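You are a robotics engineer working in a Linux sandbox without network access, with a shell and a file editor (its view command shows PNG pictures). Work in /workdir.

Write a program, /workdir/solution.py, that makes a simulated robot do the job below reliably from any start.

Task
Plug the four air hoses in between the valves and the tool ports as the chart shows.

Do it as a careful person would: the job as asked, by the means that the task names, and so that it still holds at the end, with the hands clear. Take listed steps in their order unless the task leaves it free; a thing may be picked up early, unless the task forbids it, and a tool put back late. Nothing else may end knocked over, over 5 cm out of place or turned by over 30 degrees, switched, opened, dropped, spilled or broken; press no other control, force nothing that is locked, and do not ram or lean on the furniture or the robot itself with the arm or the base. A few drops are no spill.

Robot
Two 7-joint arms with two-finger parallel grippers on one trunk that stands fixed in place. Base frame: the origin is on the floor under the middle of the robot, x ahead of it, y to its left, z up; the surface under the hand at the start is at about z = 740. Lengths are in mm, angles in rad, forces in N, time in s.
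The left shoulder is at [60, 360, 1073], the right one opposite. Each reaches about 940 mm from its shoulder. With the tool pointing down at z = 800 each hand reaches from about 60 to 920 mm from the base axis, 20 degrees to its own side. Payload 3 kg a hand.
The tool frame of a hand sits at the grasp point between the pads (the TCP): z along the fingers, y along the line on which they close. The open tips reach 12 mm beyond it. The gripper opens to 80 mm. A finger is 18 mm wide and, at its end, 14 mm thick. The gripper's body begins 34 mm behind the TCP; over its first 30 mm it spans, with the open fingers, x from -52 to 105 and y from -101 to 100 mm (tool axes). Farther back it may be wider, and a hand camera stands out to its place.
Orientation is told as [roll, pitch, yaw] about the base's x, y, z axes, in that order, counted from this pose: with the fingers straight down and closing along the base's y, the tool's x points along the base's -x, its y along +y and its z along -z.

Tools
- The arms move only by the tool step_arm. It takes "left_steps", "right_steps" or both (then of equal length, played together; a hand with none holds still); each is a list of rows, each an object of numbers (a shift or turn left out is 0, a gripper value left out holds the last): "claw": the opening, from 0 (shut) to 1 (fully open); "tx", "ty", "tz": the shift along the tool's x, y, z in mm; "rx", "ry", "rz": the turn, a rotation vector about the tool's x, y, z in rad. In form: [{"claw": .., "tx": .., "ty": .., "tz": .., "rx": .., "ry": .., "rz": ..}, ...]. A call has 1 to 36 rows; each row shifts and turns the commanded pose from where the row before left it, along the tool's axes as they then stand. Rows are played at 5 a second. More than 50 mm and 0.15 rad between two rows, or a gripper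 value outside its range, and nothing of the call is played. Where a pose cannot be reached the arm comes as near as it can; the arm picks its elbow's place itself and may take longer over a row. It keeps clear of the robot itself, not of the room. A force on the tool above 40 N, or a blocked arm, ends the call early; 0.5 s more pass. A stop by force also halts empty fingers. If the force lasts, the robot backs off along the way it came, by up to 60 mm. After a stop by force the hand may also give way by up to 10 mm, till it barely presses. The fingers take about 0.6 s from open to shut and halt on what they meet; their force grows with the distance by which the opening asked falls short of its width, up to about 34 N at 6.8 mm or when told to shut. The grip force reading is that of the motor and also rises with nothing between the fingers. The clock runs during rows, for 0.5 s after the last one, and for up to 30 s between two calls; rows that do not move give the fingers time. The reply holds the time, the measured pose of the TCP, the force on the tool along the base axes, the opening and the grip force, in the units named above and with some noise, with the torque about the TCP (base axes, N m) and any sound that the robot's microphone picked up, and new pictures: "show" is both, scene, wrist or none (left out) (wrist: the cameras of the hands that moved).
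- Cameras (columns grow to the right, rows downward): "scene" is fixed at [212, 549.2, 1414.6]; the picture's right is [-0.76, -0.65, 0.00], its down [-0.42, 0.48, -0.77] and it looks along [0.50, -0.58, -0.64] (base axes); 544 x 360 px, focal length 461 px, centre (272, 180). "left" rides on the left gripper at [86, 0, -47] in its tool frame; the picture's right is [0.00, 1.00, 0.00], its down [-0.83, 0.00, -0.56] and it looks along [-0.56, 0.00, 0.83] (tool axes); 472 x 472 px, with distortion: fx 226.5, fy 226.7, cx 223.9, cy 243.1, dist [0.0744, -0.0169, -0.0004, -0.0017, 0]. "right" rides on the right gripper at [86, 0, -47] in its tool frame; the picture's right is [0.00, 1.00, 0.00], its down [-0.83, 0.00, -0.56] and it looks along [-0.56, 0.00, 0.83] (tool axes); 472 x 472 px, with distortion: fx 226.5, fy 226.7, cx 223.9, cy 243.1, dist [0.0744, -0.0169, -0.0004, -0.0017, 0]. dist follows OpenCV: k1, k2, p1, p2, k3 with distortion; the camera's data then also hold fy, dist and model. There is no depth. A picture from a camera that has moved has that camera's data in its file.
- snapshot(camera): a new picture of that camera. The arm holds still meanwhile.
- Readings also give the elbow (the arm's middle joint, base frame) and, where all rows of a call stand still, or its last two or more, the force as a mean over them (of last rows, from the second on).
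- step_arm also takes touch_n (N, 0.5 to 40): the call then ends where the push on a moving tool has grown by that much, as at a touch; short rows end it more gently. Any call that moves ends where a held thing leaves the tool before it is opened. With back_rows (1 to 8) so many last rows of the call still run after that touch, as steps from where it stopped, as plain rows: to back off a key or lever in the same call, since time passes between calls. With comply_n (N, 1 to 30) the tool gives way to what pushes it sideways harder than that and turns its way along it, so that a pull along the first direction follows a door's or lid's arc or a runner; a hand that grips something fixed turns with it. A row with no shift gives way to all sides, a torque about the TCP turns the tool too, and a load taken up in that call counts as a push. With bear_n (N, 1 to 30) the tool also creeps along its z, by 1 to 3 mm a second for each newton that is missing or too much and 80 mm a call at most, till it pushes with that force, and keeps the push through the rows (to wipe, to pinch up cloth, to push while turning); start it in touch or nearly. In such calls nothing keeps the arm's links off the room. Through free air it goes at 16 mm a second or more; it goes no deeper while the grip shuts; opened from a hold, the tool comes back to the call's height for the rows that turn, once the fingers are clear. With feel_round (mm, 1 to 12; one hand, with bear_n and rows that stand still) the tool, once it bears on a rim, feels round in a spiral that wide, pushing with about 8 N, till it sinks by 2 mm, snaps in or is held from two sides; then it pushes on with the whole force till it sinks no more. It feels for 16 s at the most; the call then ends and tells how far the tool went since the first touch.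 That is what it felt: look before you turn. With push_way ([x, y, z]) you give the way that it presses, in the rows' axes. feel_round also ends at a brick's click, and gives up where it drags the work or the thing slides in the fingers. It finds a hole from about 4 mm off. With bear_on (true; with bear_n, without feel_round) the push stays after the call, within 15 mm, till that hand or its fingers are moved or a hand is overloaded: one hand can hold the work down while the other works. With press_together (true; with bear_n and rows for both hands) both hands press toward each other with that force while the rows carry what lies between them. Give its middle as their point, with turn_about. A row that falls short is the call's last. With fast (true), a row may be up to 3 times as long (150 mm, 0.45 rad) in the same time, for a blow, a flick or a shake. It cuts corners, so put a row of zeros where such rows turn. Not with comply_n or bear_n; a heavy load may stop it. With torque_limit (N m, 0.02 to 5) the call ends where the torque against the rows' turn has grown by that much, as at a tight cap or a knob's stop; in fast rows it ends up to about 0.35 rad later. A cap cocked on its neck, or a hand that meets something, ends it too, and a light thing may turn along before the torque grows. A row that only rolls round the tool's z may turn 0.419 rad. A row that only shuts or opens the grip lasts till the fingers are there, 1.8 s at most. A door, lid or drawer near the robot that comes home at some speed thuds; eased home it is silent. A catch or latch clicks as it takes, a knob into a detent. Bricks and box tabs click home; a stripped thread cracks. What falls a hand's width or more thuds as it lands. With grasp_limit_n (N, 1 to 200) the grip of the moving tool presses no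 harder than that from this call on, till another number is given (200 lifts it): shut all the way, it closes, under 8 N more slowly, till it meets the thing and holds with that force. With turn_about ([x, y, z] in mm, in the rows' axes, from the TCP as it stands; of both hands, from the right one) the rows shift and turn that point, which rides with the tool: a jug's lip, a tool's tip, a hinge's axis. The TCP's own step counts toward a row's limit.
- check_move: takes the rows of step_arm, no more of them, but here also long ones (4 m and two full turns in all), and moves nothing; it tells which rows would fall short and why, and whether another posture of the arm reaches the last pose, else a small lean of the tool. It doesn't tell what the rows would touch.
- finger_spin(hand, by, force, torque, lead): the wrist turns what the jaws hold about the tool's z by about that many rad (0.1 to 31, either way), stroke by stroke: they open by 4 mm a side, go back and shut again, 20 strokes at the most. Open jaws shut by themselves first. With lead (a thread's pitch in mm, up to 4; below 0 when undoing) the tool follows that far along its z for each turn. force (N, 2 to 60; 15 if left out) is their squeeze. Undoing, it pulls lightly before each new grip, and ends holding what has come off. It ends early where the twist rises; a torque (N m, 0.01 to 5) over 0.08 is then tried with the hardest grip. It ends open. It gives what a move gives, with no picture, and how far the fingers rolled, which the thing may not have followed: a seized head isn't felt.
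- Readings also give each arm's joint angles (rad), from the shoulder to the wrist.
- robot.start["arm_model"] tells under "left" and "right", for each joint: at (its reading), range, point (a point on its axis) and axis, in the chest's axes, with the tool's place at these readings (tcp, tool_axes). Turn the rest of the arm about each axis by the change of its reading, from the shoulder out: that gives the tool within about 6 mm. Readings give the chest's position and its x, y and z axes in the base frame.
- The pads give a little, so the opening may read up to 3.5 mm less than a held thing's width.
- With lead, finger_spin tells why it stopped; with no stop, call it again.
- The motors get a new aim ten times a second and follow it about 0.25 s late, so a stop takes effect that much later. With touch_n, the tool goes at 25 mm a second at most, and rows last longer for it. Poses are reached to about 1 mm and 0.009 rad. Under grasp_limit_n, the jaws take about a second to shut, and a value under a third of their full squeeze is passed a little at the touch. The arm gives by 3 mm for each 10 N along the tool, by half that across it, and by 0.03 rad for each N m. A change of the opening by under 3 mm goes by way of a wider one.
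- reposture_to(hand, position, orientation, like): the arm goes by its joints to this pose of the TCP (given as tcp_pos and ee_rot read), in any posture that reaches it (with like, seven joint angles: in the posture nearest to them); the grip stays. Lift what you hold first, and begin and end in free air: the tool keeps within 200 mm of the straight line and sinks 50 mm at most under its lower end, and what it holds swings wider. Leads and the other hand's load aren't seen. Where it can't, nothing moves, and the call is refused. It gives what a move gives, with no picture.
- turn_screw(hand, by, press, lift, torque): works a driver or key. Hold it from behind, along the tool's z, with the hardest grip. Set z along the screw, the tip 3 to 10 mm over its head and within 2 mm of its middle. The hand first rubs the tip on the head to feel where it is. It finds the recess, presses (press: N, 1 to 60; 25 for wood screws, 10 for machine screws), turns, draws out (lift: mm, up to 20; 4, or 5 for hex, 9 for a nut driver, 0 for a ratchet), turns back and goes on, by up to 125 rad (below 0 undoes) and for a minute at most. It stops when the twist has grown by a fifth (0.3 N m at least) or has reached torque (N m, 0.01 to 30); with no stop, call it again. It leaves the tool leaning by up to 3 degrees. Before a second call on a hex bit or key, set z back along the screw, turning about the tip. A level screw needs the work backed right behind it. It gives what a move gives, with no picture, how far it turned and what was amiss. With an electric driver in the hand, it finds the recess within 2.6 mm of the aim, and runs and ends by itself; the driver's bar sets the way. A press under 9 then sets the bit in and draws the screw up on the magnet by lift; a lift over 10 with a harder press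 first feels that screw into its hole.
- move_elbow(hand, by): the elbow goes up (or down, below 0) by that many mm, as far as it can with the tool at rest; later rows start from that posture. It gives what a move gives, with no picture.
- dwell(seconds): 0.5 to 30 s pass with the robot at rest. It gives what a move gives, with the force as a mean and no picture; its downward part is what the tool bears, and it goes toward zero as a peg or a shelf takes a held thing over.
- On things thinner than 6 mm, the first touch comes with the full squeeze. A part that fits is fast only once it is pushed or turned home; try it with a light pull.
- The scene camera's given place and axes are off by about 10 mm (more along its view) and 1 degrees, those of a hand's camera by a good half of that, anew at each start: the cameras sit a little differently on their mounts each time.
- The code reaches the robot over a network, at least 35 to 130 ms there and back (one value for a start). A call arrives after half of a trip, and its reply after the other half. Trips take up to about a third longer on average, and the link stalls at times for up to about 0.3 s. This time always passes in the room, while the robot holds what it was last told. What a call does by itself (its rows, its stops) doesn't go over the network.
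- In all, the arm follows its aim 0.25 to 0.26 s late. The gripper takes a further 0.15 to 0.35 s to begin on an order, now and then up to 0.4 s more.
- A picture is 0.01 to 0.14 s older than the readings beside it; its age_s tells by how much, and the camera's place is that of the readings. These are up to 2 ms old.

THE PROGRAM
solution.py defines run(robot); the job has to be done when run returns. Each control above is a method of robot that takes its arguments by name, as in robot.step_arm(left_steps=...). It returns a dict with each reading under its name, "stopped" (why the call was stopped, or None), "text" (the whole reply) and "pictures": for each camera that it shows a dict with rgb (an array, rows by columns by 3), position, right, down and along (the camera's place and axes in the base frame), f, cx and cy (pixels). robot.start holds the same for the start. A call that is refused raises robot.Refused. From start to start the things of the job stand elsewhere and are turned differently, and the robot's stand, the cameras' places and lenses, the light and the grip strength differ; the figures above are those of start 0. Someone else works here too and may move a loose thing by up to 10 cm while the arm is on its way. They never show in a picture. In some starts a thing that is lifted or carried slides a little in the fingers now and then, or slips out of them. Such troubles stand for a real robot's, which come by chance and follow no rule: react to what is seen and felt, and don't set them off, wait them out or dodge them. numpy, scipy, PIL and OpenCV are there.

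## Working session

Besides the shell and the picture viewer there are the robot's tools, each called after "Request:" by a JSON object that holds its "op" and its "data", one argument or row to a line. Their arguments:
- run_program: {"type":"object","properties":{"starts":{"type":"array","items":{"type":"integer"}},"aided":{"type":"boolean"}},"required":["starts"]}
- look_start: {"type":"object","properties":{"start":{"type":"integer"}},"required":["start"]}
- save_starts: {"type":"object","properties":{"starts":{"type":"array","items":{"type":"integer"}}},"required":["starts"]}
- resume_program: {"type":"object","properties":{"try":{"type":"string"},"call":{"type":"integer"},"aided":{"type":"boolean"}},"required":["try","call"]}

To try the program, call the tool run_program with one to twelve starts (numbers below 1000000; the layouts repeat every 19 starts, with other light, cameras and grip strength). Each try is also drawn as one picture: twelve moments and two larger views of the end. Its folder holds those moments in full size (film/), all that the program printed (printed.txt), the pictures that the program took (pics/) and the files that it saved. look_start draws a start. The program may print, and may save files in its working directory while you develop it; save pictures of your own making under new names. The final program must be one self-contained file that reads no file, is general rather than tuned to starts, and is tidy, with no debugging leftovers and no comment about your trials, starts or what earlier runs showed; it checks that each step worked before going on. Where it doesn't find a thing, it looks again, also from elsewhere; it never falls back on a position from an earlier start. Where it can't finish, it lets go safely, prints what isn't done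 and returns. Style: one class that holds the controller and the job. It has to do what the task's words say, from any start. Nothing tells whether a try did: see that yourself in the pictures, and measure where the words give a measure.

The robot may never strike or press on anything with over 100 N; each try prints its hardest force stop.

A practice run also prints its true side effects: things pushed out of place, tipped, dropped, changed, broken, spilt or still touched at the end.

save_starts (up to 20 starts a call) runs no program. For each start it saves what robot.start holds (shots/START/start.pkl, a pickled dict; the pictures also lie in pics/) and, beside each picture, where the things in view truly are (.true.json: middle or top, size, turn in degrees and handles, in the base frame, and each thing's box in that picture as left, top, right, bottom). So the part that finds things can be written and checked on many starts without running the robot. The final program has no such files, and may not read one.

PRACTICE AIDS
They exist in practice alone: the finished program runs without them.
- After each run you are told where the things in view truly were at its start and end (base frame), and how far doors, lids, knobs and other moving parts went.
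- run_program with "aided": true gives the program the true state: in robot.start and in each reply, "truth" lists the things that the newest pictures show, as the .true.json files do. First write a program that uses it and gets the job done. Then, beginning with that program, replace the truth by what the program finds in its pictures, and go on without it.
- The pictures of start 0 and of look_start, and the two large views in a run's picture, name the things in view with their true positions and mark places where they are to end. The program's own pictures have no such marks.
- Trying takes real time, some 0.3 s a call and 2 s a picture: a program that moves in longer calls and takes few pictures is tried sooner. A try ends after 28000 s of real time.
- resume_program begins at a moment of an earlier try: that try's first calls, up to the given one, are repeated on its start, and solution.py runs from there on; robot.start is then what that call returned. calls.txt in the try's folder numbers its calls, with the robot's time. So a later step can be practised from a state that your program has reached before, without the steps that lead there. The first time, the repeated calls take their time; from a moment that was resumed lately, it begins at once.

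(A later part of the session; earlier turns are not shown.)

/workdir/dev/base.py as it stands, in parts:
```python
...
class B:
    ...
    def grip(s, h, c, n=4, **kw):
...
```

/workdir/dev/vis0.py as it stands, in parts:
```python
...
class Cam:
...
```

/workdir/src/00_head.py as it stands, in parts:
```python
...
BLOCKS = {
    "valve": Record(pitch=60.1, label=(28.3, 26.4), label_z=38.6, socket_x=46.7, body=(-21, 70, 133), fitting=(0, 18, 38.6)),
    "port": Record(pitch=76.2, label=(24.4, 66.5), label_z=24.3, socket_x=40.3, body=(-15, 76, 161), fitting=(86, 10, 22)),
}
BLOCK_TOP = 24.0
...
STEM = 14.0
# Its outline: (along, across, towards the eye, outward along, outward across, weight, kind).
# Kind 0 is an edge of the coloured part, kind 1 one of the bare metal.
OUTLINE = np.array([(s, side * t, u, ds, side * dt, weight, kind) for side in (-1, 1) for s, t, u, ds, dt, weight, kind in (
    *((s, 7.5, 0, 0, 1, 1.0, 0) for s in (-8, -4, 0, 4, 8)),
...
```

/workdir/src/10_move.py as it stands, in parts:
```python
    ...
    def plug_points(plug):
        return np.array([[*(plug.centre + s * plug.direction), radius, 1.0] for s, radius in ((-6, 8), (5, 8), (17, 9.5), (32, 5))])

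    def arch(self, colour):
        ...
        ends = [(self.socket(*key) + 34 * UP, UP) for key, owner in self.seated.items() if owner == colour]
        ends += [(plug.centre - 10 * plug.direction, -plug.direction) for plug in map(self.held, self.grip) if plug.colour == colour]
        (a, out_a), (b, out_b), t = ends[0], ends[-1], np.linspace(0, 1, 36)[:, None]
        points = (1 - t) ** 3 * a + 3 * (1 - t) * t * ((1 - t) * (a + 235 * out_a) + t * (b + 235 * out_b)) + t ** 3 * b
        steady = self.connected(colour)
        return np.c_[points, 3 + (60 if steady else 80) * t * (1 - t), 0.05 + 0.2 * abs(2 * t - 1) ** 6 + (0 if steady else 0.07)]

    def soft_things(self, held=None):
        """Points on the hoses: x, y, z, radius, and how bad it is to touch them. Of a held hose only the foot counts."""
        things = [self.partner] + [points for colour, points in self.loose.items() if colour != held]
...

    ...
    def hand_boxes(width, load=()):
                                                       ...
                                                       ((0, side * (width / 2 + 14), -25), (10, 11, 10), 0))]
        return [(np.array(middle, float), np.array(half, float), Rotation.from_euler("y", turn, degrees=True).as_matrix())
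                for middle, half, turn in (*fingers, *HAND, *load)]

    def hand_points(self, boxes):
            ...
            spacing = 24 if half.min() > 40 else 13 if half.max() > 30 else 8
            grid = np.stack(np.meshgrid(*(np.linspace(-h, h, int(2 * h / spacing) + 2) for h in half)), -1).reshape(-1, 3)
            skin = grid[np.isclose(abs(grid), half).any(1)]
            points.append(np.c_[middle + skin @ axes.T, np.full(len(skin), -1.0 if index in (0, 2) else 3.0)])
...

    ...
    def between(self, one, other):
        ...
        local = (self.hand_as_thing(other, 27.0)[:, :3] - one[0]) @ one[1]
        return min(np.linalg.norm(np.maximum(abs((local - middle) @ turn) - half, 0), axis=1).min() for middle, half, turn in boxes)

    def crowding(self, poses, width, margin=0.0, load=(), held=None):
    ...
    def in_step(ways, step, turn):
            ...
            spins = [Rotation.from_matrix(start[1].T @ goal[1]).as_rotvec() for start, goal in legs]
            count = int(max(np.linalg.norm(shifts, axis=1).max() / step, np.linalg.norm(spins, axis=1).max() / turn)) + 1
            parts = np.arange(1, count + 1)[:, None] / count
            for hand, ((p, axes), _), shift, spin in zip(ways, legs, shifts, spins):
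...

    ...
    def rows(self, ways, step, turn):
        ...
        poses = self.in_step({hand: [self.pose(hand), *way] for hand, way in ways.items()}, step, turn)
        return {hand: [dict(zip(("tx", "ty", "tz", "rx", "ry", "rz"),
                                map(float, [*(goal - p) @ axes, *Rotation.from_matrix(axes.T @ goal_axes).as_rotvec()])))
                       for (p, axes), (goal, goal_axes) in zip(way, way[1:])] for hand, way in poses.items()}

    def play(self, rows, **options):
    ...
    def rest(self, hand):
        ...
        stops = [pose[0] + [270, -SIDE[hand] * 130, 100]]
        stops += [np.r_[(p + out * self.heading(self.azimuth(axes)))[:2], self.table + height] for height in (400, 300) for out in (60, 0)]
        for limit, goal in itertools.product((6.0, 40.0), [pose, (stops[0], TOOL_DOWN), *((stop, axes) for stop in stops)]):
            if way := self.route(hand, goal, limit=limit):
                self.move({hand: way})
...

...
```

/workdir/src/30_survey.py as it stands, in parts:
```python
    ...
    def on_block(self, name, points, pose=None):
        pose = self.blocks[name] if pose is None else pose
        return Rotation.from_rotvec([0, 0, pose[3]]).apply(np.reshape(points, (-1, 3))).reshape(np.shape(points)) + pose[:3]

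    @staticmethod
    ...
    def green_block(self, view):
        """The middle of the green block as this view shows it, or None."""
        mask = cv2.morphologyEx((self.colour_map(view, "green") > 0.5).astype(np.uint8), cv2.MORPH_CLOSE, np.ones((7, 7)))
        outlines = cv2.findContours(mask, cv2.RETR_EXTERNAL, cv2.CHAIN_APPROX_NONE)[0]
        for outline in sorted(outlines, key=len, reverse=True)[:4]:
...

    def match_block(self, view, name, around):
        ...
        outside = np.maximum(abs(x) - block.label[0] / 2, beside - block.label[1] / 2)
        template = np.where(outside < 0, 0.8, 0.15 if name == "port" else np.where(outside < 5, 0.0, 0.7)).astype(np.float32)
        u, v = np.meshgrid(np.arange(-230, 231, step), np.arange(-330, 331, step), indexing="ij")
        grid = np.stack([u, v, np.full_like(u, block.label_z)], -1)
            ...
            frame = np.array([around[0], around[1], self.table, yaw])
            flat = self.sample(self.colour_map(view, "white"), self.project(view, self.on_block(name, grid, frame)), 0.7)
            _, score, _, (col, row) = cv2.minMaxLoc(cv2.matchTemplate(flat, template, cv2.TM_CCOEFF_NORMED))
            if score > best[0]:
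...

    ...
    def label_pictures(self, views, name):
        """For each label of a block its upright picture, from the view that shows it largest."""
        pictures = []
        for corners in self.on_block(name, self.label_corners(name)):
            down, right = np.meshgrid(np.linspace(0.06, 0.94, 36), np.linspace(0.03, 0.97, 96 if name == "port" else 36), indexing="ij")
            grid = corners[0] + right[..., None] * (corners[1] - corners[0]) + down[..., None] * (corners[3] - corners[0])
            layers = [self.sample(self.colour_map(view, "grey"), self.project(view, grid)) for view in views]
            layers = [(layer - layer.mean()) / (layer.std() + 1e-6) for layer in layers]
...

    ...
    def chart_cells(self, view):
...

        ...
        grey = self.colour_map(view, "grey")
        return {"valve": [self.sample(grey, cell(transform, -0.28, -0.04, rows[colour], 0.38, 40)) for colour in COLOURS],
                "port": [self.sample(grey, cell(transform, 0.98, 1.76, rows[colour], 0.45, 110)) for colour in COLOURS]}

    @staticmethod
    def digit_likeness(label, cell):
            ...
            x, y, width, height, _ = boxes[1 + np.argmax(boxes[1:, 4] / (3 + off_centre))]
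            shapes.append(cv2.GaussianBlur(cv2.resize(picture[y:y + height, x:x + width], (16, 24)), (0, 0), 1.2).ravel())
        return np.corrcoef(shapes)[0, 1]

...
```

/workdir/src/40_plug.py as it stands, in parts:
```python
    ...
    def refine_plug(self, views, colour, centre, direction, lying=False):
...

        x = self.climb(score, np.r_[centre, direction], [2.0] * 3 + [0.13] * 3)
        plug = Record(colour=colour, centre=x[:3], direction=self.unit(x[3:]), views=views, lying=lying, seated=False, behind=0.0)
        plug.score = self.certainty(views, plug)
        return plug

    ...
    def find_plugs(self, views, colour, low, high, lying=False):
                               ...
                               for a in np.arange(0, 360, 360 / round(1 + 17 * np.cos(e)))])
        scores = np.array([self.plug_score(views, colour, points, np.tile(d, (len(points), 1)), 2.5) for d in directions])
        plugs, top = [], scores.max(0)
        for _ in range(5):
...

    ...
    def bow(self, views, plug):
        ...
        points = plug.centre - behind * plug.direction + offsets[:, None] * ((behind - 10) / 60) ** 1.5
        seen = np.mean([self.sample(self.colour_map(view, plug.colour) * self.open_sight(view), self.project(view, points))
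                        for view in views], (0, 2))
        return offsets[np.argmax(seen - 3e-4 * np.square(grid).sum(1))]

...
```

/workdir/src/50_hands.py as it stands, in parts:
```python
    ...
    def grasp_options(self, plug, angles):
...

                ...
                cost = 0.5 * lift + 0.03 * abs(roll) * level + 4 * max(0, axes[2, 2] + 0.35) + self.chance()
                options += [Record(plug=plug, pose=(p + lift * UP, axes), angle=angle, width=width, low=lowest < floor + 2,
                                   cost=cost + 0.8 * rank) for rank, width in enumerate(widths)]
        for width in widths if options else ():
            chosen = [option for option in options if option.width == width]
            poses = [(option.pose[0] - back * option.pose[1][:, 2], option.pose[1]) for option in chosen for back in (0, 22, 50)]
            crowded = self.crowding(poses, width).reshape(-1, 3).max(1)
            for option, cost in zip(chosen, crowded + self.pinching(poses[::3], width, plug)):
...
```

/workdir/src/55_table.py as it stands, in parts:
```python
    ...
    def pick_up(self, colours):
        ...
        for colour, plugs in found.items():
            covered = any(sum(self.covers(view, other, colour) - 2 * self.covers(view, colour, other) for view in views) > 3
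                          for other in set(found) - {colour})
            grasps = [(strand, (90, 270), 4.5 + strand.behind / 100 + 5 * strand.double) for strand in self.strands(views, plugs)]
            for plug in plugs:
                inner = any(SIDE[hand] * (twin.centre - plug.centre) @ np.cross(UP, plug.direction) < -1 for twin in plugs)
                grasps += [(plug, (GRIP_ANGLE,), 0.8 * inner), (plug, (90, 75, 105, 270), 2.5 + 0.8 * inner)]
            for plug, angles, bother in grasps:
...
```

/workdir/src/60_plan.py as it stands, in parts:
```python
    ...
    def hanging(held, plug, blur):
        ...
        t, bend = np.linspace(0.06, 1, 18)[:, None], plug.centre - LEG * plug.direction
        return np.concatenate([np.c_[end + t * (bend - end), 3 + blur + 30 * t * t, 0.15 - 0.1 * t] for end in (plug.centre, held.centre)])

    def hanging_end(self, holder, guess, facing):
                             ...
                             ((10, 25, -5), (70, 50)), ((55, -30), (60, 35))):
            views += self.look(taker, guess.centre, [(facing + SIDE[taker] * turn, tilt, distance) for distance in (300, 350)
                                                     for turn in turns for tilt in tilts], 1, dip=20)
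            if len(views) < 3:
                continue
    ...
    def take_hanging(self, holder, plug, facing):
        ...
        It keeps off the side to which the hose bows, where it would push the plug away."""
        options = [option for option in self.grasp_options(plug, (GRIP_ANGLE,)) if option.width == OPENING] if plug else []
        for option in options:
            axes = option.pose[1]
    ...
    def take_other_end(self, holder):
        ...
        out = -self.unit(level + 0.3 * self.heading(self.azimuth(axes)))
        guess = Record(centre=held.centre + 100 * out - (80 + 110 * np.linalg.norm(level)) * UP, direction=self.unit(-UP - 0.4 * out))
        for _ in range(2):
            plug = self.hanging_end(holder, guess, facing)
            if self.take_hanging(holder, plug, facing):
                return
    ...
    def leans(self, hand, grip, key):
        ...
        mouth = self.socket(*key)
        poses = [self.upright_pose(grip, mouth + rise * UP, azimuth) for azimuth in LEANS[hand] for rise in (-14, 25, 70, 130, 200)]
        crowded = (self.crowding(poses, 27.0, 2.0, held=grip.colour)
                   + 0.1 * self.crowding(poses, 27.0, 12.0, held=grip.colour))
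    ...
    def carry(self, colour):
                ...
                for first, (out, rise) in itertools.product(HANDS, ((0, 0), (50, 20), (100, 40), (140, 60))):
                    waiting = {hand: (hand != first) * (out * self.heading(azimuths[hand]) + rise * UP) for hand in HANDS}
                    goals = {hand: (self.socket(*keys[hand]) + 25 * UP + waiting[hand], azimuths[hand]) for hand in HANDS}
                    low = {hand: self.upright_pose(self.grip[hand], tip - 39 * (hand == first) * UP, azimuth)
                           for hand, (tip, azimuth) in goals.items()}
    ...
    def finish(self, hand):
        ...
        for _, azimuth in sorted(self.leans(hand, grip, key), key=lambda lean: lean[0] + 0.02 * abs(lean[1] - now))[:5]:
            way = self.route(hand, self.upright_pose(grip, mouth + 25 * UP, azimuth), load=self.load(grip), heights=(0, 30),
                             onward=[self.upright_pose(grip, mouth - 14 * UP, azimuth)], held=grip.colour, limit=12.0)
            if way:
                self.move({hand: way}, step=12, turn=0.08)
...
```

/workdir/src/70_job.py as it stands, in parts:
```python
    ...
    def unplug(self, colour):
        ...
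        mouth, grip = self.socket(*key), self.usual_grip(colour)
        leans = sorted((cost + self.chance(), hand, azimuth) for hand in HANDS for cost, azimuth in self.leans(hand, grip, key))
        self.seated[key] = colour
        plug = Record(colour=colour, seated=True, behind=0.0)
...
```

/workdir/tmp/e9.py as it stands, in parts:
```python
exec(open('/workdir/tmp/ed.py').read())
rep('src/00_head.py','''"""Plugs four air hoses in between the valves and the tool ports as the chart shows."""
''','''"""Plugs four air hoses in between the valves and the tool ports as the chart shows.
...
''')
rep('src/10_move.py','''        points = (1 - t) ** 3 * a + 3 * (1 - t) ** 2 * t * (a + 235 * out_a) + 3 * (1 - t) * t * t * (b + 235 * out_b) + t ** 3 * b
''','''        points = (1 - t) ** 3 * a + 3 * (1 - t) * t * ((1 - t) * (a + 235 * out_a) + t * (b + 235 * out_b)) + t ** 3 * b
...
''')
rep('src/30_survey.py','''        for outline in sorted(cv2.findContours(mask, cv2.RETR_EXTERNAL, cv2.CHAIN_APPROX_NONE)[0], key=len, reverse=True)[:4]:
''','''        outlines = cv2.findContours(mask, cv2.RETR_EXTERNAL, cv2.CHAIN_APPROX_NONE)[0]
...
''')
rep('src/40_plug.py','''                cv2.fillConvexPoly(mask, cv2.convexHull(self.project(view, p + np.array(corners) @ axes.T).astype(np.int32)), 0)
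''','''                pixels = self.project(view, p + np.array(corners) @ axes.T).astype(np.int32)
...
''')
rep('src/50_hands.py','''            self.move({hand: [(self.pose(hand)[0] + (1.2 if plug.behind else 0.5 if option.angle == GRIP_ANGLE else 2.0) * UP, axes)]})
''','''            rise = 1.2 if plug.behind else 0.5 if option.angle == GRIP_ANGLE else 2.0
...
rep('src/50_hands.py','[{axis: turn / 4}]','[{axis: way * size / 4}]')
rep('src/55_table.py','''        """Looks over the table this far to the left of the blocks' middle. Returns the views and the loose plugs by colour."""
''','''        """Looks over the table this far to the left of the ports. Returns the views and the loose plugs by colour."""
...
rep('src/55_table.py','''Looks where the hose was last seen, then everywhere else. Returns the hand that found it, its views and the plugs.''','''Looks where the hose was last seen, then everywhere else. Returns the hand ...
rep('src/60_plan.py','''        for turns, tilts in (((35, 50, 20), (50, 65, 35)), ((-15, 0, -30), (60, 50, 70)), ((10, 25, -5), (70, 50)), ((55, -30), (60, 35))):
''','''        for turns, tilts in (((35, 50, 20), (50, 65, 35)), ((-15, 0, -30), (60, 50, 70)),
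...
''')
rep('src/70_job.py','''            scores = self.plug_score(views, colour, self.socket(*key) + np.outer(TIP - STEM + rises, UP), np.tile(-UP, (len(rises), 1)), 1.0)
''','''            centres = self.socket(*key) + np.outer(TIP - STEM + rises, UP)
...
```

```bash
cd /workdir && cp -r src src_H7 && cat src/*.py > tmp/before.py && cat > tmp/e10.py <<'EOF'
import sys; sys.path.insert(0,'/workdir/tmp')
from ed import rep
H='src/00_head.py'; M='src/10_move.py'; S='src/30_survey.py'; P='src/40_plug.py'; A='src/50_hands.py'; T='src/55_table.py'; L='src/60_plan.py'; J='src/70_job.py'
rep(H,'socket_x=46.7, body=','socket_x=46.7,\n                    body=')
rep(H,'socket_x=40.3, body=','socket_x=40.3,\n                   body=')
rep(H,'weight, kind) for side in (-1, 1) for s, t, u, ds, dt, weight, kind in (','weight, kind)\n                    for side in (-1, 1) for s, t, u, ds, dt, weight, kind in (')
rep(M,'radius, 1.0] for s, radius in','radius, 1.0]\n                         for s, radius in')
rep(M,'-plug.direction) for plug in map(self.held, self.grip)','-plug.direction)\n                 for plug in map(self.held, self.grip)')
rep(M,'* t * (1 - t), 0.05 + 0.2','* t * (1 - t),\n                     0.05 + 0.2')
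rep(M,'"""Points on the hoses: x, y, z, radius, and how bad it is to touch them. Of a held hose only the foot counts."""','"""Points on the hoses: x, y, z, radius, and how bad a touch is. Of a held hose only the foot counts."""')
rep(M,'''        return [(np.array(middle, float), np.array(half, float), Rotation.from_euler("y", turn, degrees=True).as_matrix())
                for middle''','''        return [(np.array(middle, float), np.array(half, float),
                 Rotation.from_euler("y", turn, degrees=True).as_matrix())
                for middle''')
rep(M,'''            grid = np.stack(np.meshgrid(*(np.linspace(-h, h, int(2 * h / spacing) + 2) for h in half)), -1).reshape(-1, 3)
''','''            ticks = [np.linspace(-h, h, int(2 * h / spacing) + 2) for h in half]
            grid = np.stack(np.meshgrid(*ticks), -1).reshape(-1, 3)
''')
rep(M,'axis=1).min() for middle, half, turn in boxes)','axis=1).min()\n                   for middle, half, turn in boxes)')
rep(M,'.max() / step, np.linalg.norm(spins','.max() / step,\n                            np.linalg.norm(spins')
rep(M,'''        return {hand: [dict(zip(("tx", "ty", "tz", "rx", "ry", "rz"),
                                map(float, [*(goal - p) @ axes, *Rotation.from_matrix(axes.T @ goal_axes).as_rotvec()])))
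                       for (p, axes), (goal, goal_axes) in zip(way, way[1:])] for hand, way in poses.items()}
''','''        return {hand: list(map(self.row, way, way[1:])) for hand, way in poses.items()}

    @staticmethod
    def row(start, goal):
        shift, spin = (goal[0] - start[0]) @ start[1], Rotation.from_matrix(start[1].T @ goal[1]).as_rotvec()
        return dict(zip(("tx", "ty", "tz", "rx", "ry", "rz"), map(float, [*shift, *spin])))
''')
rep(M,'self.table + height] for height in (400, 300)','self.table + height]\n                  for height in (400, 300)')
rep(M,'''        for limit, goal in itertools.product((6.0, 40.0), [pose, (stops[0], TOOL_DOWN), *((stop, axes) for stop in stops)]):
''','''        goals = [pose, (stops[0], TOOL_DOWN), *((stop, axes) for stop in stops)]
        for limit, goal in itertools.product((6.0, 40.0), goals):
''')
rep(S,'''        return Rotation.from_rotvec([0, 0, pose[3]]).apply(np.reshape(points, (-1, 3))).reshape(np.shape(points)) + pose[:3]
''','''        turned = Rotation.from_rotvec([0, 0, pose[3]]).apply(np.reshape(points, (-1, 3)))
        return turned.reshape(np.shape(points)) + pose[:3]
''')
rep(S,'''        mask = cv2.morphologyEx((self.colour_map(view, "green") > 0.5).astype(np.uint8), cv2.MORPH_CLOSE, np.ones((7, 7)))
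''','''        green = (self.colour_map(view, "green") > 0.5).astype(np.uint8)
        mask = cv2.morphologyEx(green, cv2.MORPH_CLOSE, np.ones((7, 7)))
''')
rep(S,'''        template = np.where(outside < 0, 0.8, 0.15 if name == "port" else np.where(outside < 5, 0.0, 0.7)).astype(np.float32)
''','''        backdrop = 0.15 if name == "port" else np.where(outside < 5, 0.0, 0.7)
        template = np.where(outside < 0, 0.8, backdrop).astype(np.float32)
''')
rep(S,'''            flat = self.sample(self.colour_map(view, "white"), self.project(view, self.on_block(name, grid, frame)), 0.7)
''','''            pixels = self.project(view, self.on_block(name, grid, frame))
            flat = self.sample(self.colour_map(view, "white"), pixels, 0.7)
''')
rep(S,'np.linspace(0.06, 0.94, 36), np.linspace(0.03','np.linspace(0.06, 0.94, 36),\n                                      np.linspace(0.03')
rep(S,'''            grid = corners[0] + right[..., None] * (corners[1] - corners[0]) + down[..., None] * (corners[3] - corners[0])
''','''            grid = (corners[0] + right[..., None] * (corners[1] - corners[0])
                    + down[..., None] * (corners[3] - corners[0]))
''')
rep(S,'''"""For each label of a block its upright picture, from the view that shows it largest."""''','''"""For each label of a block its upright picture, merged from all views."""''')
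rep(S,'''        return {"valve": [self.sample(grey, cell(transform, -0.28, -0.04, rows[colour], 0.38, 40)) for colour in COLOURS],
                "port": [self.sample(grey, cell(transform, 0.98, 1.76, rows[colour], 0.45, 110)) for colour in COLOURS]}
''','''        levels = [rows[colour] for colour in COLOURS]
        return {"valve": [self.sample(grey, cell(transform, -0.28, -0.04, row, 0.38, 40)) for row in levels],
                "port": [self.sample(grey, cell(transform, 0.98, 1.76, row, 0.45, 110)) for row in levels]}
''')
rep(S,'''            shapes.append(cv2.GaussianBlur(cv2.resize(picture[y:y + height, x:x + width], (16, 24)), (0, 0), 1.2).ravel())
''','''            digit = cv2.resize(picture[y:y + height, x:x + width], (16, 24))
            shapes.append(cv2.GaussianBlur(digit, (0, 0), 1.2).ravel())
''')
rep(P,'views=views, lying=lying, seated=False, behind=0.0)','views=views,\n                      lying=lying, seated=False, behind=0.0)')
rep(P,'(len(points), 1)), 2.5) for d in directions])','(len(points), 1)), 2.5)\n                           for d in directions])')
rep(P,'''        seen = np.mean([self.sample(self.colour_map(view, plug.colour) * self.open_sight(view), self.project(view, points))
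                        for view in views], (0, 2))''','''        seen = np.mean([self.sample(self.colour_map(view, plug.colour) * self.open_sight(view),
                                    self.project(view, points)) for view in views], (0, 2))''')
rep(A,'''angle=angle, width=width, low=lowest < floor + 2,
                                   cost=cost + 0.8 * rank) for rank, width in enumerate(widths)]''','''angle=angle, width=width,
                                   low=lowest < floor + 2, cost=cost + 0.8 * rank)
                            for rank, width in enumerate(widths)]''')
rep(A,'option.pose[1]) for option in chosen for back','option.pose[1])\n                     for option in chosen for back')
rep(T,'''            covered = any(sum(self.covers(view, other, colour) - 2 * self.covers(view, colour, other) for view in views) > 3
                          for other in''','''            covered = any(sum(self.covers(view, other, colour) - 2 * self.covers(view, colour, other)
                              for view in views) > 3 for other in''')
rep(T,'5 * strand.double) for strand in','5 * strand.double)\n                      for strand in')
rep(T,'< -1 for twin in plugs)','< -1\n                            for twin in plugs)')
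rep(L,'0.15 - 0.1 * t] for end in','0.15 - 0.1 * t]\n                               for end in')
rep(L,'''            views += self.look(taker, guess.centre, [(facing + SIDE[taker] * turn, tilt, distance) for distance in (300, 350)
                                                     for turn in turns for tilt in tilts], 1, dip=20)
''','''            stances = [(facing + SIDE[taker] * turn, tilt, distance)
                       for distance in (300, 350) for turn in turns for tilt in tilts]
            views += self.look(taker, guess.centre, stances, 1, dip=20)
''')
rep(L,'''        options = [option for option in self.grasp_options(plug, (GRIP_ANGLE,)) if option.width == OPENING] if plug else []
''','''        options = [option for option in self.grasp_options(plug, (GRIP_ANGLE,)) if option.width == OPENING]
''')
rep(L,'if self.take_hanging(holder, plug, facing):','if plug and self.take_hanging(holder, plug, facing):')
rep(L,'* UP, direction=self.unit(-UP - 0.4 * out))','* UP,\n                       direction=self.unit(-UP - 0.4 * out))')
rep(L,'mouth + rise * UP, azimuth) for azimuth in LEANS','mouth + rise * UP, azimuth)\n                 for azimuth in LEANS')
rep(L,'+ rise * UP) for hand in HANDS}','+ rise * UP)\n                               for hand in HANDS}')
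rep(L,'azimuths[hand]) for hand in HANDS}\n                    low','azimuths[hand])\n                             for hand in HANDS}\n                    low')
rep(L,'''            way = self.route(hand, self.upright_pose(grip, mouth + 25 * UP, azimuth), load=self.load(grip), heights=(0, 30),
                             onward=[self.upright_pose(grip, mouth - 14 * UP, azimuth)], held=grip.colour, limit=12.0)
''','''            above, home = (self.upright_pose(grip, mouth + rise * UP, azimuth) for rise in (25, -STEM))
            way = self.route(hand, above, [home], self.load(grip), grip.colour, heights=(0, 30), limit=12.0)
''')
rep(J,'hand, azimuth) for hand in HANDS for cost','hand, azimuth)\n                       for hand in HANDS for cost')
EOF
python tmp/e10.py && cat src/*.py > solution.py && python dev/lint.py; awk 'length>120 {print FILENAME":"FNR": "$0}' src/*.py
python - <<'EOF'
import ast, difflib
a=ast.unparse(ast.parse(open('/workdir/tmp/before.py').read())).splitlines()
b=ast.unparse(ast.parse(open('/workdir/solution.py').read())).splitlines()
for l in difflib.unified_diff(a,b,n=0,lineterm=''):
    if not l.startswith('@@'): print(l[:230])
EOF
wc -l solution.py; grep -n "open(\|pickle\|truth" solution.py
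```

```text
undefined set() set() unused set() set() lines 1466
--- 
+++ 
-        """Points on the hoses: x, y, z, radius, and how bad it is to touch them. Of a held hose only the foot counts."""
+        """Points on the hoses: x, y, z, radius, and how bad a touch is. Of a held hose only the foot counts."""
-            grid = np.stack(np.meshgrid(*(np.linspace(-h, h, int(2 * h / spacing) + 2) for h in half)), -1).reshape(-1, 3)
+            ticks = [np.linspace(-h, h, int(2 * h / spacing) + 2) for h in half]
+            grid = np.stack(np.meshgrid(*ticks), -1).reshape(-1, 3)
-        return {hand: [dict(zip(('tx', 'ty', 'tz', 'rx', 'ry', 'rz'), map(float, [*(goal - p) @ axes, *Rotation.from_matrix(axes.T @ goal_axes).as_rotvec()]))) for (p, axes), (goal, goal_axes) in zip(way, way[1:])] for hand, way 
+        return {hand: list(map(self.row, way, way[1:])) for hand, way in poses.items()}
+
+    @staticmethod
+    def row(start, goal):
+        shift, spin = ((goal[0] - start[0]) @ start[1], Rotation.from_matrix(start[1].T @ goal[1]).as_rotvec())
+        return dict(zip(('tx', 'ty', 'tz', 'rx', 'ry', 'rz'), map(float, [*shift, *spin])))
-        for limit, goal in itertools.product((6.0, 40.0), [pose, (stops[0], TOOL_DOWN), *((stop, axes) for stop in stops)]):
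+        goals = [pose, (stops[0], TOOL_DOWN), *((stop, axes) for stop in stops)]
+        for limit, goal in itertools.product((6.0, 40.0), goals):
-        return Rotation.from_rotvec([0, 0, pose[3]]).apply(np.reshape(points, (-1, 3))).reshape(np.shape(points)) + pose[:3]
+        turned = Rotation.from_rotvec([0, 0, pose[3]]).apply(np.reshape(points, (-1, 3)))
+        return turned.reshape(np.shape(points)) + pose[:3]
-        mask = cv2.morphologyEx((self.colour_map(view, 'green') > 0.5).astype(np.uint8), cv2.MORPH_CLOSE, np.ones((7, 7)))
+        green = (self.colour_map(view, 'green') > 0.5).astype(np.uint8)
+        mask = cv2.morphologyEx(green, cv2.MORPH_CLOSE, np.ones((7, 7)))
-        template = np.where(outside < 0, 0.8, 0.15 if name == 'port' else np.where(outside < 5, 0.0, 0.7)).astype(np.float32)
+        backdrop = 0.15 if name == 'port' else np.where(outside < 5, 0.0, 0.7)
+        template = np.where(outside < 0, 0.8, backdrop).astype(np.float32)
-            flat = self.sample(self.colour_map(view, 'white'), self.project(view, self.on_block(name, grid, frame)), 0.7)
+            pixels = self.project(view, self.on_block(name, grid, frame))
+            flat = self.sample(self.colour_map(view, 'white'), pixels, 0.7)
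-        """For each label of a block its upright picture, from the view that shows it largest."""
+        """For each label of a block its upright picture, merged from all views."""
-        return {'valve': [self.sample(grey, cell(transform, -0.28, -0.04, rows[colour], 0.38, 40)) for colour in COLOURS], 'port': [self.sample(grey, cell(transform, 0.98, 1.76, rows[colour], 0.45, 110)) for colour in COLOURS]}
+        levels = [rows[colour] for colour in COLOURS]
+        return {'valve': [self.sample(grey, cell(transform, -0.28, -0.04, row, 0.38, 40)) for row in levels], 'port': [self.sample(grey, cell(transform, 0.98, 1.76, row, 0.45, 110)) for row in levels]}
-            shapes.append(cv2.GaussianBlur(cv2.resize(picture[y:y + height, x:x + width], (16, 24)), (0, 0), 1.2).ravel())
+            digit = cv2.resize(picture[y:y + height, x:x + width], (16, 24))
+            shapes.append(cv2.GaussianBlur(digit, (0, 0), 1.2).ravel())
-            views += self.look(taker, guess.centre, [(facing + SIDE[taker] * turn, tilt, distance) for distance in (300, 350) for turn in turns for tilt in tilts], 1, dip=20)
+            stances = [(facing + SIDE[taker] * turn, tilt, distance) for distance in (300, 350) for turn in turns for tilt in tilts]
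+            views += self.look(taker, guess.centre, stances, 1, dip=20)
-        options = [option for option in self.grasp_options(plug, (GRIP_ANGLE,)) if option.width == OPENING] if plug else []
+        options = [option for option in self.grasp_options(plug, (GRIP_ANGLE,)) if option.width == OPENING]
-            if self.take_hanging(holder, plug, facing):
+            if plug and self.take_hanging(holder, plug, facing):
-            way = self.route(hand, self.upright_pose(grip, mouth + 25 * UP, azimuth), load=self.load(grip), heights=(0, 30), onward=[self.upright_pose(grip, mouth - 14 * UP, azimuth)], held=grip.colour, limit=12.0)
+            above, home = (self.upright_pose(grip, mouth + rise * UP, azimuth) for rise in (25, -STEM))
+            way = self.route(hand, above, [home], self.load(grip), grip.colour, heights=(0, 30), limit=12.0)
1466 solution.py
```

Request:
{"op": "run_program", "data": {
  "starts": [200,201,202,203,204,205,206,207,208,209,210,211],
  "aided": false
}}

```text
start 200: the program ran to its end; ended at 877 s after 608 calls; force stops 0; side effects: none; picture: runs/051_start200/film.png
truly, at the start (base frame, mm): blue air hose middle [711.0, -424.0, 744.0]; blue hose plug middle [590.0, -395.0, 748.0], turned -91.0 degrees; blue hose plug middle [590.0, -450.0, 748.0], turned -90.0 degrees; red air hose middle [750.0, 259.0, 744.0]; red hose plug middle [632.0, 287.0, 748.0], turned -97.0 degrees; red hose plug middle [626.0, 231.0, 748.0], turned -96.0 degrees; yellow air hose middle [815.0, 199.0, 744.0]; yellow hose plug middle [693.0, 220.0, 748.0], turned -87.0 degrees; yellow hose plug middle [696.0, 164.0, 748.0], turned -87.0 degrees; black air hose middle [764.0, -347.0, 744.0]; black hose plug middle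 [673.0, -263.0, 748.0], turned -121.0 degrees; black hose plug middle [648.0, -305.0, 748.0], turned -123.0 degrees
truly, at the end (base frame, mm): blue air hose middle [712.0, 21.0, 915.0]; blue hose plug middle [652.0, 40.0, 796.0], turned -59.0 degrees; blue hose plug middle [764.0, -12.0, 796.0], turned -27.0 degrees; red air hose middle [719.0, 14.0, 913.0]; red hose plug middle [764.0, 64.0, 796.0], turned 173.0 degrees; red hose plug middle [652.0, -20.0, 796.0], turned -164.0 degrees; yellow air hose middle [722.0, -106.0, 911.0]; yellow hose plug middle [652.0, -80.0, 796.0], turned -46.0 degrees; yellow hose plug middle [764.0, -164.0, 796.0], turned -105.0 degrees; black air hose middle [712.0, -111.0, 914.0]; black hose plug middle [653.0, -140.0, 796.0], turned -8.0 degrees; black hose plug middle [764.0, -88.0, 796.0], turned -32.0 degrees
Trouble: the black plug slipped in the right hand
Trouble: the yellow plug slipped in the left hand
All four hoses are plugged in.

start 201: the program ran to its end; ended at 783 s after 524 calls; force stops 0; side effects: none; picture: runs/051_start201/film.png
truly, at the start (base frame, mm): blue air hose middle [858.0, -337.0, 744.0]; blue hose plug middle [735.0, -360.0, 748.0], turned -66.0 degrees; blue hose plug middle [758.0, -411.0, 748.0], turned -66.0 degrees; red air hose middle [751.0, 288.0, 744.0]; red hose plug middle [654.0, 365.0, 748.0], turned -115.0 degrees; red hose plug middle [630.0, 315.0, 748.0], turned -116.0 degrees; yellow air hose middle [759.0, 213.0, 747.0]; yellow hose plug middle [644.0, 173.0, 748.0], turned -59.0 degrees; yellow hose plug middle [660.0, 139.0, 748.0], turned -65.0 degrees; black air hose middle [712.0, -391.0, 751.0]; black hose plug middle [624.0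, -306.0, 749.0], turned -120.0 degrees; black hose plug middle [594.0, -355.0, 749.0], turned -121.0 degrees
truly, at the end (base frame, mm): blue air hose middle [713.0, 20.0, 909.0]; blue hose plug middle [764.0, -12.0, 796.0], turned -67.0 degrees; blue hose plug middle [652.0, 40.0, 796.0], turned -120.0 degrees; red air hose middle [710.0, 17.0, 914.0]; red hose plug middle [764.0, 63.0, 796.0], turned -163.0 degrees; red hose plug middle [653.0, -20.0, 796.0], turned 172.0 degrees; yellow air hose middle [711.0, -121.0, 913.0]; yellow hose plug middle [652.0, -80.0, 796.0], turned -96.0 degrees; yellow hose plug middle [764.0, -164.0, 796.0], turned -86.0 degrees; black air hose middle [715.0, -115.0, 904.0]; black hose plug middle [763.0, -88.0, 796.0], turned -49.0 degrees; black hose plug middle [653.0, -140.0, 796.0], turned -9.0 degrees
All four hoses are plugged in.

start 202: the program ran to its end; ended at 742 s after 525 calls; force stops 0; side effects: none; picture: runs/051_start202/film.png
truly, at the start (base frame, mm): blue air hose middle [728.0, -290.0, 749.0]; blue hose plug middle [608.0, -257.0, 748.0], turned -87.0 degrees; blue hose plug middle [610.0, -313.0, 748.0], turned -87.0 degrees; red air hose middle [761.0, 403.0, 744.0]; red hose plug middle [647.0, 353.0, 748.0], turned -53.0 degrees; red hose plug middle [680.0, 308.0, 748.0], turned -53.0 degrees; yellow air hose middle [728.0, 153.0, 744.0]; yellow hose plug middle [630.0, 218.0, 748.0], turned -121.0 degrees; yellow hose plug middle [602.0, 170.0, 748.0], turned -120.0 degrees; black air hose middle [835.0, -316.0, 744.0]; black hose plug middle [723.0, -262.0, 748.0], turned -103.0 degrees; black hose plug middle [711.0, -317.0, 748.0], turned -103.0 degrees
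truly, at the end (base frame, mm): blue air hose middle [715.0, 12.0, 914.0]; blue hose plug middle [652.0, 40.0, 796.0], turned -61.0 degrees; blue hose plug middle [764.0, -12.0, 796.0], turned -22.0 degrees; red air hose middle [712.0, 16.0, 914.0]; red hose plug middle [764.0, 63.0, 796.0], turned -170.0 degrees; red hose plug middle [653.0, -20.0, 797.0], turned 174.0 degrees; yellow air hose middle [723.0, -98.0, 908.0]; yellow hose plug middle [653.0, -80.0, 796.0], turned -100.0 degrees; yellow hose plug middle [764.0, -164.0, 796.0], turned -79.0 degrees; black air hose middle [710.0, -121.0, 912.0]; black hose plug middle [652.0, -140.0, 796.0], turned -17.0 degrees; black hose plug middle [764.0, -88.0, 796.0], turned -70.0 degrees
All four hoses are plugged in.

start 203: the program ran to its end; ended at 788 s after 547 calls; force stops 0; side effects: none; picture: runs/051_start203/film.png
truly, at the start (base frame, mm): blue air hose middle [721.0, -326.0, 746.0]; blue hose plug middle [621.0, -247.0, 748.0], turned -106.0 degrees; blue hose plug middle [606.0, -301.0, 748.0], turned -106.0 degrees; red air hose middle [831.0, 225.0, 746.0]; red hose plug middle [747.0, 314.0, 748.0], turned -124.0 degrees; red hose plug middle [724.0, 284.0, 749.0], turned -130.0 degrees; yellow air hose middle [768.0, 214.0, 744.0]; yellow hose plug middle [647.0, 242.0, 748.0], turned -90.0 degrees; yellow hose plug middle [647.0, 186.0, 748.0], turned -90.0 degrees; black air hose middle [837.0, -302.0, 744.0]; black hose plug middle [714.0, -280.0, 748.0], turned -87.0 degrees; black hose plug middle [717.0, -336.0, 748.0], turned -87.0 degrees
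truly, at the end (base frame, mm): blue air hose middle [722.0, 9.0, 913.0]; blue hose plug middle [652.0, 40.0, 796.0], turned -54.0 degrees; blue hose plug middle [764.0, -12.0, 796.0], turned -23.0 degrees; red air hose middle [710.0, 22.0, 914.0]; red hose plug middle [764.0, 64.0, 796.0], turned -118.0 degrees; red hose plug middle [653.0, -20.0, 796.0], turned 179.0 degrees; yellow air hose middle [708.0, -125.0, 913.0]; yellow hose plug middle [652.0, -80.0, 796.0], turned -94.0 degrees; yellow hose plug middle [764.0, -164.0, 796.0], turned -84.0 degrees; black air hose middle [717.0, -123.0, 912.0]; black hose plug middle [652.0, -140.0, 796.0], turned -10.0 degrees; black hose plug middle [764.0, -88.0, 796.0], turned -69.0 degrees
All four hoses are plugged in.

start 204: the program ran to its end; ended at 769 s after 550 calls; force stops 0; side effects: none; picture: runs/051_start204/film.png
truly, at the start (base frame, mm): blue air hose middle [733.0, -431.0, 744.0]; blue hose plug middle [616.0, -388.0, 748.0], turned -97.0 degrees; blue hose plug middle [609.0, -444.0, 748.0], turned -97.0 degrees; red air hose middle [712.0, 233.0, 744.0]; red hose plug middle [619.0, 315.0, 748.0], turned -119.0 degrees; red hose plug middle [592.0, 266.0, 748.0], turned -119.0 degrees; yellow air hose middle [759.0, 138.0, 744.0]; yellow hose plug middle [649.0, 178.0, 748.0], turned -108.0 degrees; yellow hose plug middle [631.0, 125.0, 748.0], turned -108.0 degrees; black air hose middle [776.0, -248.0, 744.0]; black hose plug middle [651.0, -253.0, 748.0], turned -73.0 degrees; black hose plug middle [667.0, -307.0, 748.0], turned -73.0 degrees
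truly, at the end (base frame, mm): blue air hose middle [715.0, 30.0, 911.0]; blue hose plug middle [652.0, 40.0, 796.0], turned -66.0 degrees; blue hose plug middle [764.0, -12.0, 796.0], turned -72.0 degrees; red air hose middle [712.0, 26.0, 914.0]; red hose plug middle [764.0, 63.0, 796.0], turned 178.0 degrees; red hose plug middle [652.0, -20.0, 796.0], turned -173.0 degrees; yellow air hose middle [724.0, -93.0, 906.0]; yellow hose plug middle [652.0, -80.0, 796.0], turned -59.0 degrees; yellow hose plug middle [764.0, -164.0, 796.0], turned -103.0 degrees; black air hose middle [711.0, -118.0, 913.0]; black hose plug middle [652.0, -140.0, 796.0], turned -12.0 degrees; black hose plug middle [764.0, -88.0, 796.0], turned -66.0 degrees
All four hoses are plugged in.

start 205: the program ran to its end; ended at 781 s after 529 calls; force stops 0; side effects: none; picture: runs/051_start205/film.png
truly, at the start (base frame, mm): blue air hose middle [839.0, -439.0, 744.0]; blue hose plug middle [727.0, -391.0, 748.0], turned -100.0 degrees; blue hose plug middle [716.0, -426.0, 748.0], turned -108.0 degrees; red air hose middle [719.0, 293.0, 744.0]; red hose plug middle [600.0, 256.0, 748.0], turned -60.0 degrees; red hose plug middle [629.0, 207.0, 748.0], turned -60.0 degrees; yellow air hose middle [818.0, 162.0, 744.0]; yellow hose plug middle [700.0, 201.0, 748.0], turned -95.0 degrees; yellow hose plug middle [695.0, 145.0, 748.0], turned -95.0 degrees; black air hose middle [713.0, -331.0, 744.0]; black hose plug middle [599.0, -284.0, 748.0], turned -99.0 degrees; black hose plug middle [589.0, -339.0, 748.0], turned -98.0 degrees
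truly, at the end (base frame, mm): blue air hose middle [714.0, 20.0, 910.0]; blue hose plug middle [764.0, -12.0, 796.0], turned -66.0 degrees; blue hose plug middle [653.0, 40.0, 796.0], turned -122.0 degrees; red air hose middle [711.0, 15.0, 914.0]; red hose plug middle [764.0, 63.0, 796.0], turned 179.0 degrees; red hose plug middle [652.0, -20.0, 796.0], turned -175.0 degrees; yellow air hose middle [709.0, -122.0, 914.0]; yellow hose plug middle [652.0, -80.0, 796.0], turned -39.0 degrees; yellow hose plug middle [764.0, -164.0, 796.0], turned -104.0 degrees; black air hose middle [715.0, -114.0, 910.0]; black hose plug middle [764.0, -88.0, 796.0], turned -63.0 degrees; black hose plug middle [653.0, -140.0, 796.0], turned -21.0 degrees
All four hoses are plugged in.

start 206: the program ran to its end; ended at 712 s after 468 calls; force stops 0; side effects: none; picture: runs/051_start206/film.png
truly, at the start (base frame, mm): blue air hose middle [724.0, -413.0, 744.0]; blue hose plug middle [599.0, -409.0, 748.0], turned -79.0 degrees; blue hose plug middle [610.0, -464.0, 748.0], turned -79.0 degrees; red air hose middle [714.0, 347.0, 744.0]; red hose plug middle [597.0, 304.0, 748.0], turned -57.0 degrees; red hose plug middle [628.0, 257.0, 748.0], turned -57.0 degrees; yellow air hose middle [726.0, 150.0, 744.0]; yellow hose plug middle [612.0, 197.0, 748.0], turned -100.0 degrees; yellow hose plug middle [602.0, 142.0, 748.0], turned -100.0 degrees; black air hose middle [750.0, -330.0, 744.0]; black hose plug middle [638.0, -277.0, 748.0], turned -102.0 degrees; black hose plug middle [626.0, -332.0, 748.0], turned -102.0 degrees
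truly, at the end (base frame, mm): blue air hose middle [707.0, 16.0, 914.0]; blue hose plug middle [652.0, 40.0, 796.0], turned -65.0 degrees; blue hose plug middle [764.0, -12.0, 796.0], turned -19.0 degrees; red air hose middle [708.0, 14.0, 914.0]; red hose plug middle [764.0, 64.0, 796.0], turned -170.0 degrees; red hose plug middle [652.0, -20.0, 796.0], turned 174.0 degrees; yellow air hose middle [713.0, -127.0, 913.0]; yellow hose plug middle [652.0, -80.0, 796.0], turned -101.0 degrees; yellow hose plug middle [764.0, -164.0, 796.0], turned -89.0 degrees; black air hose middle [717.0, -120.0, 912.0]; black hose plug middle [652.0, -140.0, 796.0], turned -13.0 degrees; black hose plug middle [764.0, -88.0, 796.0], turned -19.0 degrees
All four hoses are plugged in.

start 207: the program ran to its end; ended at 888 s after 654 calls; force stops 0; side effects: none; picture: runs/051_start207/film.png
truly, at the start (base frame, mm): blue air hose middle [719.0, -279.0, 751.0]; blue hose plug middle [597.0, -294.0, 748.0], turned -66.0 degrees; blue hose plug middle [619.0, -345.0, 748.0], turned -67.0 degrees; red air hose middle [740.0, 252.0, 744.0]; red hose plug middle [627.0, 303.0, 748.0], turned -101.0 degrees; red hose plug middle [616.0, 248.0, 748.0], turned -101.0 degrees; yellow air hose middle [791.0, 151.0, 744.0]; yellow hose plug middle [670.0, 173.0, 748.0], turned -86.0 degrees; yellow hose plug middle [670.0, 117.0, 748.0], turned -86.0 degrees; black air hose middle [830.0, -269.0, 744.0]; black hose plug middle [707.0, -253.0, 748.0], turned -85.0 degrees; black hose plug middle [712.0, -309.0, 748.0], turned -84.0 degrees
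truly, at the end (base frame, mm): blue air hose middle [710.0, 3.0, 913.0]; blue hose plug middle [652.0, 40.0, 796.0], turned -54.0 degrees; blue hose plug middle [764.0, -12.0, 796.0], turned -51.0 degrees; red air hose middle [710.0, 15.0, 914.0]; red hose plug middle [764.0, 63.0, 796.0], turned -178.0 degrees; red hose plug middle [652.0, -20.0, 796.0], turned -171.0 degrees; yellow air hose middle [709.0, -116.0, 914.0]; yellow hose plug middle [652.0, -80.0, 796.0], turned -39.0 degrees; yellow hose plug middle [763.0, -164.0, 796.0], turned -123.0 degrees; black air hose middle [712.0, -110.0, 912.0]; black hose plug middle [652.0, -140.0, 796.0], turned -14.0 degrees; black hose plug middle [764.0, -88.0, 796.0], turned -69.0 degrees
Trouble: the blue plug slipped in the right hand
Trouble: the black plug slipped in the right hand
Trouble: the yellow plug slipped in the right hand
All four hoses are plugged in.

start 208: the program ran to its end; ended at 735 s after 502 calls; force stops 0; side effects: none; picture: runs/051_start208/film.png
truly, at the start (base frame, mm): blue air hose middle [715.0, -356.0, 744.0]; blue hose plug middle [591.0, -330.0, 748.0], turned -85.0 degrees; blue hose plug middle [596.0, -386.0, 748.0], turned -85.0 degrees; red air hose middle [723.0, 210.0, 744.0]; red hose plug middle [614.0, 269.0, 748.0], turned -106.0 degrees; red hose plug middle [599.0, 216.0, 748.0], turned -106.0 degrees; yellow air hose middle [725.0, 129.0, 760.0]; yellow hose plug middle [611.0, 173.0, 750.0], turned -98.0 degrees; yellow hose plug middle [605.0, 115.0, 749.0], turned -98.0 degrees; black air hose middle [818.0, -298.0, 744.0]; black hose plug middle [699.0, -263.0, 748.0], turned -93.0 degrees; black hose plug middle [695.0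, -319.0, 748.0], turned -93.0 degrees
truly, at the end (base frame, mm): blue air hose middle [714.0, 11.0, 913.0]; blue hose plug middle [652.0, 40.0, 796.0], turned -59.0 degrees; blue hose plug middle [764.0, -12.0, 796.0], turned -20.0 degrees; red air hose middle [711.0, 10.0, 914.0]; red hose plug middle [764.0, 63.0, 796.0], turned -171.0 degrees; red hose plug middle [652.0, -20.0, 796.0], turned 175.0 degrees; yellow air hose middle [697.0, -132.0, 909.0]; yellow hose plug middle [653.0, -81.0, 796.0], turned -112.0 degrees; yellow hose plug middle [764.0, -164.0, 796.0], turned -103.0 degrees; black air hose middle [712.0, -119.0, 913.0]; black hose plug middle [652.0, -140.0, 796.0], turned -14.0 degrees; black hose plug middle [764.0, -89.0, 796.0], turned -70.0 degrees
All four hoses are plugged in.

start 209: the program ran to its end; ended at 753 s after 556 calls; force stops 0; side effects: none; picture: runs/051_start209/film.png
truly, at the start (base frame, mm): blue air hose middle [722.0, -226.0, 762.0]; blue hose plug middle [600.0, -240.0, 748.0], turned -65.0 degrees; blue hose plug middle [623.0, -291.0, 748.0], turned -66.0 degrees; red air hose middle [784.0, 363.0, 744.0]; red hose plug middle [660.0, 347.0, 748.0], turned -70.0 degrees; red hose plug middle [680.0, 295.0, 748.0], turned -70.0 degrees; yellow air hose middle [788.0, 187.0, 744.0]; yellow hose plug middle [667.0, 218.0, 748.0], turned -91.0 degrees; yellow hose plug middle [666.0, 162.0, 748.0], turned -91.0 degrees; black air hose middle [843.0, -272.0, 744.0]; black hose plug middle [720.0, -253.0, 748.0], turned -86.0 degrees; black hose plug middle [724.0, -309.0, 748.0], turned -86.0 degrees
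truly, at the end (base frame, mm): blue air hose middle [712.0, 5.0, 914.0]; blue hose plug middle [652.0, 40.0, 796.0], turned -48.0 degrees; blue hose plug middle [764.0, -12.0, 796.0], turned -17.0 degrees; red air hose middle [708.0, 15.0, 914.0]; red hose plug middle [764.0, 64.0, 796.0], turned 179.0 degrees; red hose plug middle [652.0, -20.0, 796.0], turned -176.0 degrees; yellow air hose middle [712.0, -118.0, 914.0]; yellow hose plug middle [652.0, -80.0, 796.0], turned -33.0 degrees; yellow hose plug middle [764.0, -164.0, 796.0], turned -92.0 degrees; black air hose middle [714.0, -112.0, 912.0]; black hose plug middle [652.0, -140.0, 796.0], turned -14.0 degrees; black hose plug middle [764.0, -88.0, 796.0], turned -69.0 degrees
All four hoses are plugged in.

start 210: the program ran to its end; ended at 1444 s after 1076 calls; force stops 0; side effects: none; picture: runs/051_start210/film.png
truly, at the start (base frame, mm): blue air hose middle [811.0, -454.0, 744.0]; blue hose plug middle [710.0, -380.0, 748.0], turned -114.0 degrees; blue hose plug middle [689.0, -432.0, 748.0], turned -113.0 degrees; red air hose middle [833.0, 295.0, 744.0]; red hose plug middle [711.0, 322.0, 748.0], turned -90.0 degrees; red hose plug middle [712.0, 266.0, 748.0], turned -89.0 degrees; yellow air hose middle [749.0, 221.0, 744.0]; yellow hose plug middle [622.0, 199.0, 748.0], turned -56.0 degrees; yellow hose plug middle [654.0, 152.0, 748.0], turned -56.0 degrees; black air hose middle [780.0, -354.0, 744.0]; black hose plug middle [693.0, -266.0, 748.0], turned -122.0 degrees; black hose plug middle [662.0, -312.0, 748.0], turned -122.0 degrees
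truly, at the end (base frame, mm): blue air hose middle [713.0, 17.0, 911.0]; blue hose plug middle [764.0, -12.0, 796.0], turned -82.0 degrees; blue hose plug middle [652.0, 40.0, 796.0], turned -130.0 degrees; red air hose middle [699.0, 31.0, 912.0]; red hose plug middle [651.0, -21.0, 796.0], turned 58.0 degrees; red hose plug middle [764.0, 64.0, 796.0], turned 100.0 degrees; yellow air hose middle [718.0, -133.0, 913.0]; yellow hose plug middle [653.0, -80.0, 796.0], turned -91.0 degrees; yellow hose plug middle [764.0, -164.0, 796.0], turned -48.0 degrees; black air hose middle [715.0, -115.0, 909.0]; black hose plug middle [764.0, -88.0, 796.0], turned -65.0 degrees; black hose plug middle [652.0, -140.0, 796.0], turned -19.0 degrees
Trouble: the black plug slipped in the right hand
Trouble: the red plug slipped in the right hand
Trouble: the red plug slipped in the right hand
Trouble: the red hose is no longer where it was
Trouble: the other end of the red hose could not be taken
Trouble: the other end of the red hose could not be taken
Trouble: the other end of the red hose could not be taken
All four hoses are plugged in.

start 211: the program ran to its end; ended at 783 s after 585 calls; force stops 0; side effects: none; picture: runs/051_start211/film.png
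truly, at the start (base frame, mm): blue air hose middle [850.0, -489.0, 744.0]; blue hose plug middle [764.0, -399.0, 748.0], turned -123.0 degrees; blue hose plug middle [734.0, -446.0, 748.0], turned -123.0 degrees; red air hose middle [738.0, 294.0, 744.0]; red hose plug middle [614.0, 300.0, 748.0], turned -80.0 degrees; red hose plug middle [624.0, 245.0, 748.0], turned -80.0 degrees; yellow air hose middle [803.0, 153.0, 744.0]; yellow hose plug middle [698.0, 217.0, 748.0], turned -108.0 degrees; yellow hose plug middle [678.0, 165.0, 748.0], turned -108.0 degrees; black air hose middle [789.0, -333.0, 744.0]; black hose plug middle [678.0, -277.0, 748.0], turned -104.0 degrees; black hose plug middle [665.0, -331.0, 748.0], turned -104.0 degrees
truly, at the end (base frame, mm): blue air hose middle [713.0, 18.0, 910.0]; blue hose plug middle [764.0, -12.0, 796.0], turned -80.0 degrees; blue hose plug middle [652.0, 40.0, 796.0], turned -124.0 degrees; red air hose middle [709.0, 17.0, 914.0]; red hose plug middle [764.0, 63.0, 796.0], turned -178.0 degrees; red hose plug middle [652.0, -20.0, 796.0], turned -173.0 degrees; yellow air hose middle [707.0, -124.0, 914.0]; yellow hose plug middle [652.0, -80.0, 796.0], turned -32.0 degrees; yellow hose plug middle [764.0, -164.0, 796.0], turned -105.0 degrees; black air hose middle [712.0, -116.0, 912.0]; black hose plug middle [764.0, -88.0, 796.0], turned -67.0 degrees; black hose plug middle [652.0, -140.0, 796.0], turned -73.0 degrees
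All four hoses are plugged in.
```

```bash
cd /workdir && cat src/*.py | cmp - solution.py && echo "solution.py == src" && cp solution.py tmp/solution_051.py && ls runs/051_start210 runs/051_start210/film && cat runs/051_start210/printed.txt
```

```text
solution.py == src
runs/051_start210:
calls.txt
film
film.png
pics
printed.txt
solution.py

runs/051_start210/film:
00_0s.png
01_44s.png
02_85s.png
03_136s.png
04_229s.png
05_353s.png
06_494s.png
07_681s.png
08_840s.png
09_1035s.png
10_1211s.png
11_1444s.png
Trouble: the black plug slipped in the right hand
Trouble: the red plug slipped in the right hand
Trouble: the red plug slipped in the right hand
Trouble: the red hose is no longer where it was
Trouble: the other end of the red hose could not be taken
Trouble: the other end of the red hose could not be taken
Trouble: the other end of the red hose could not be taken
All four hoses are plugged in.
```

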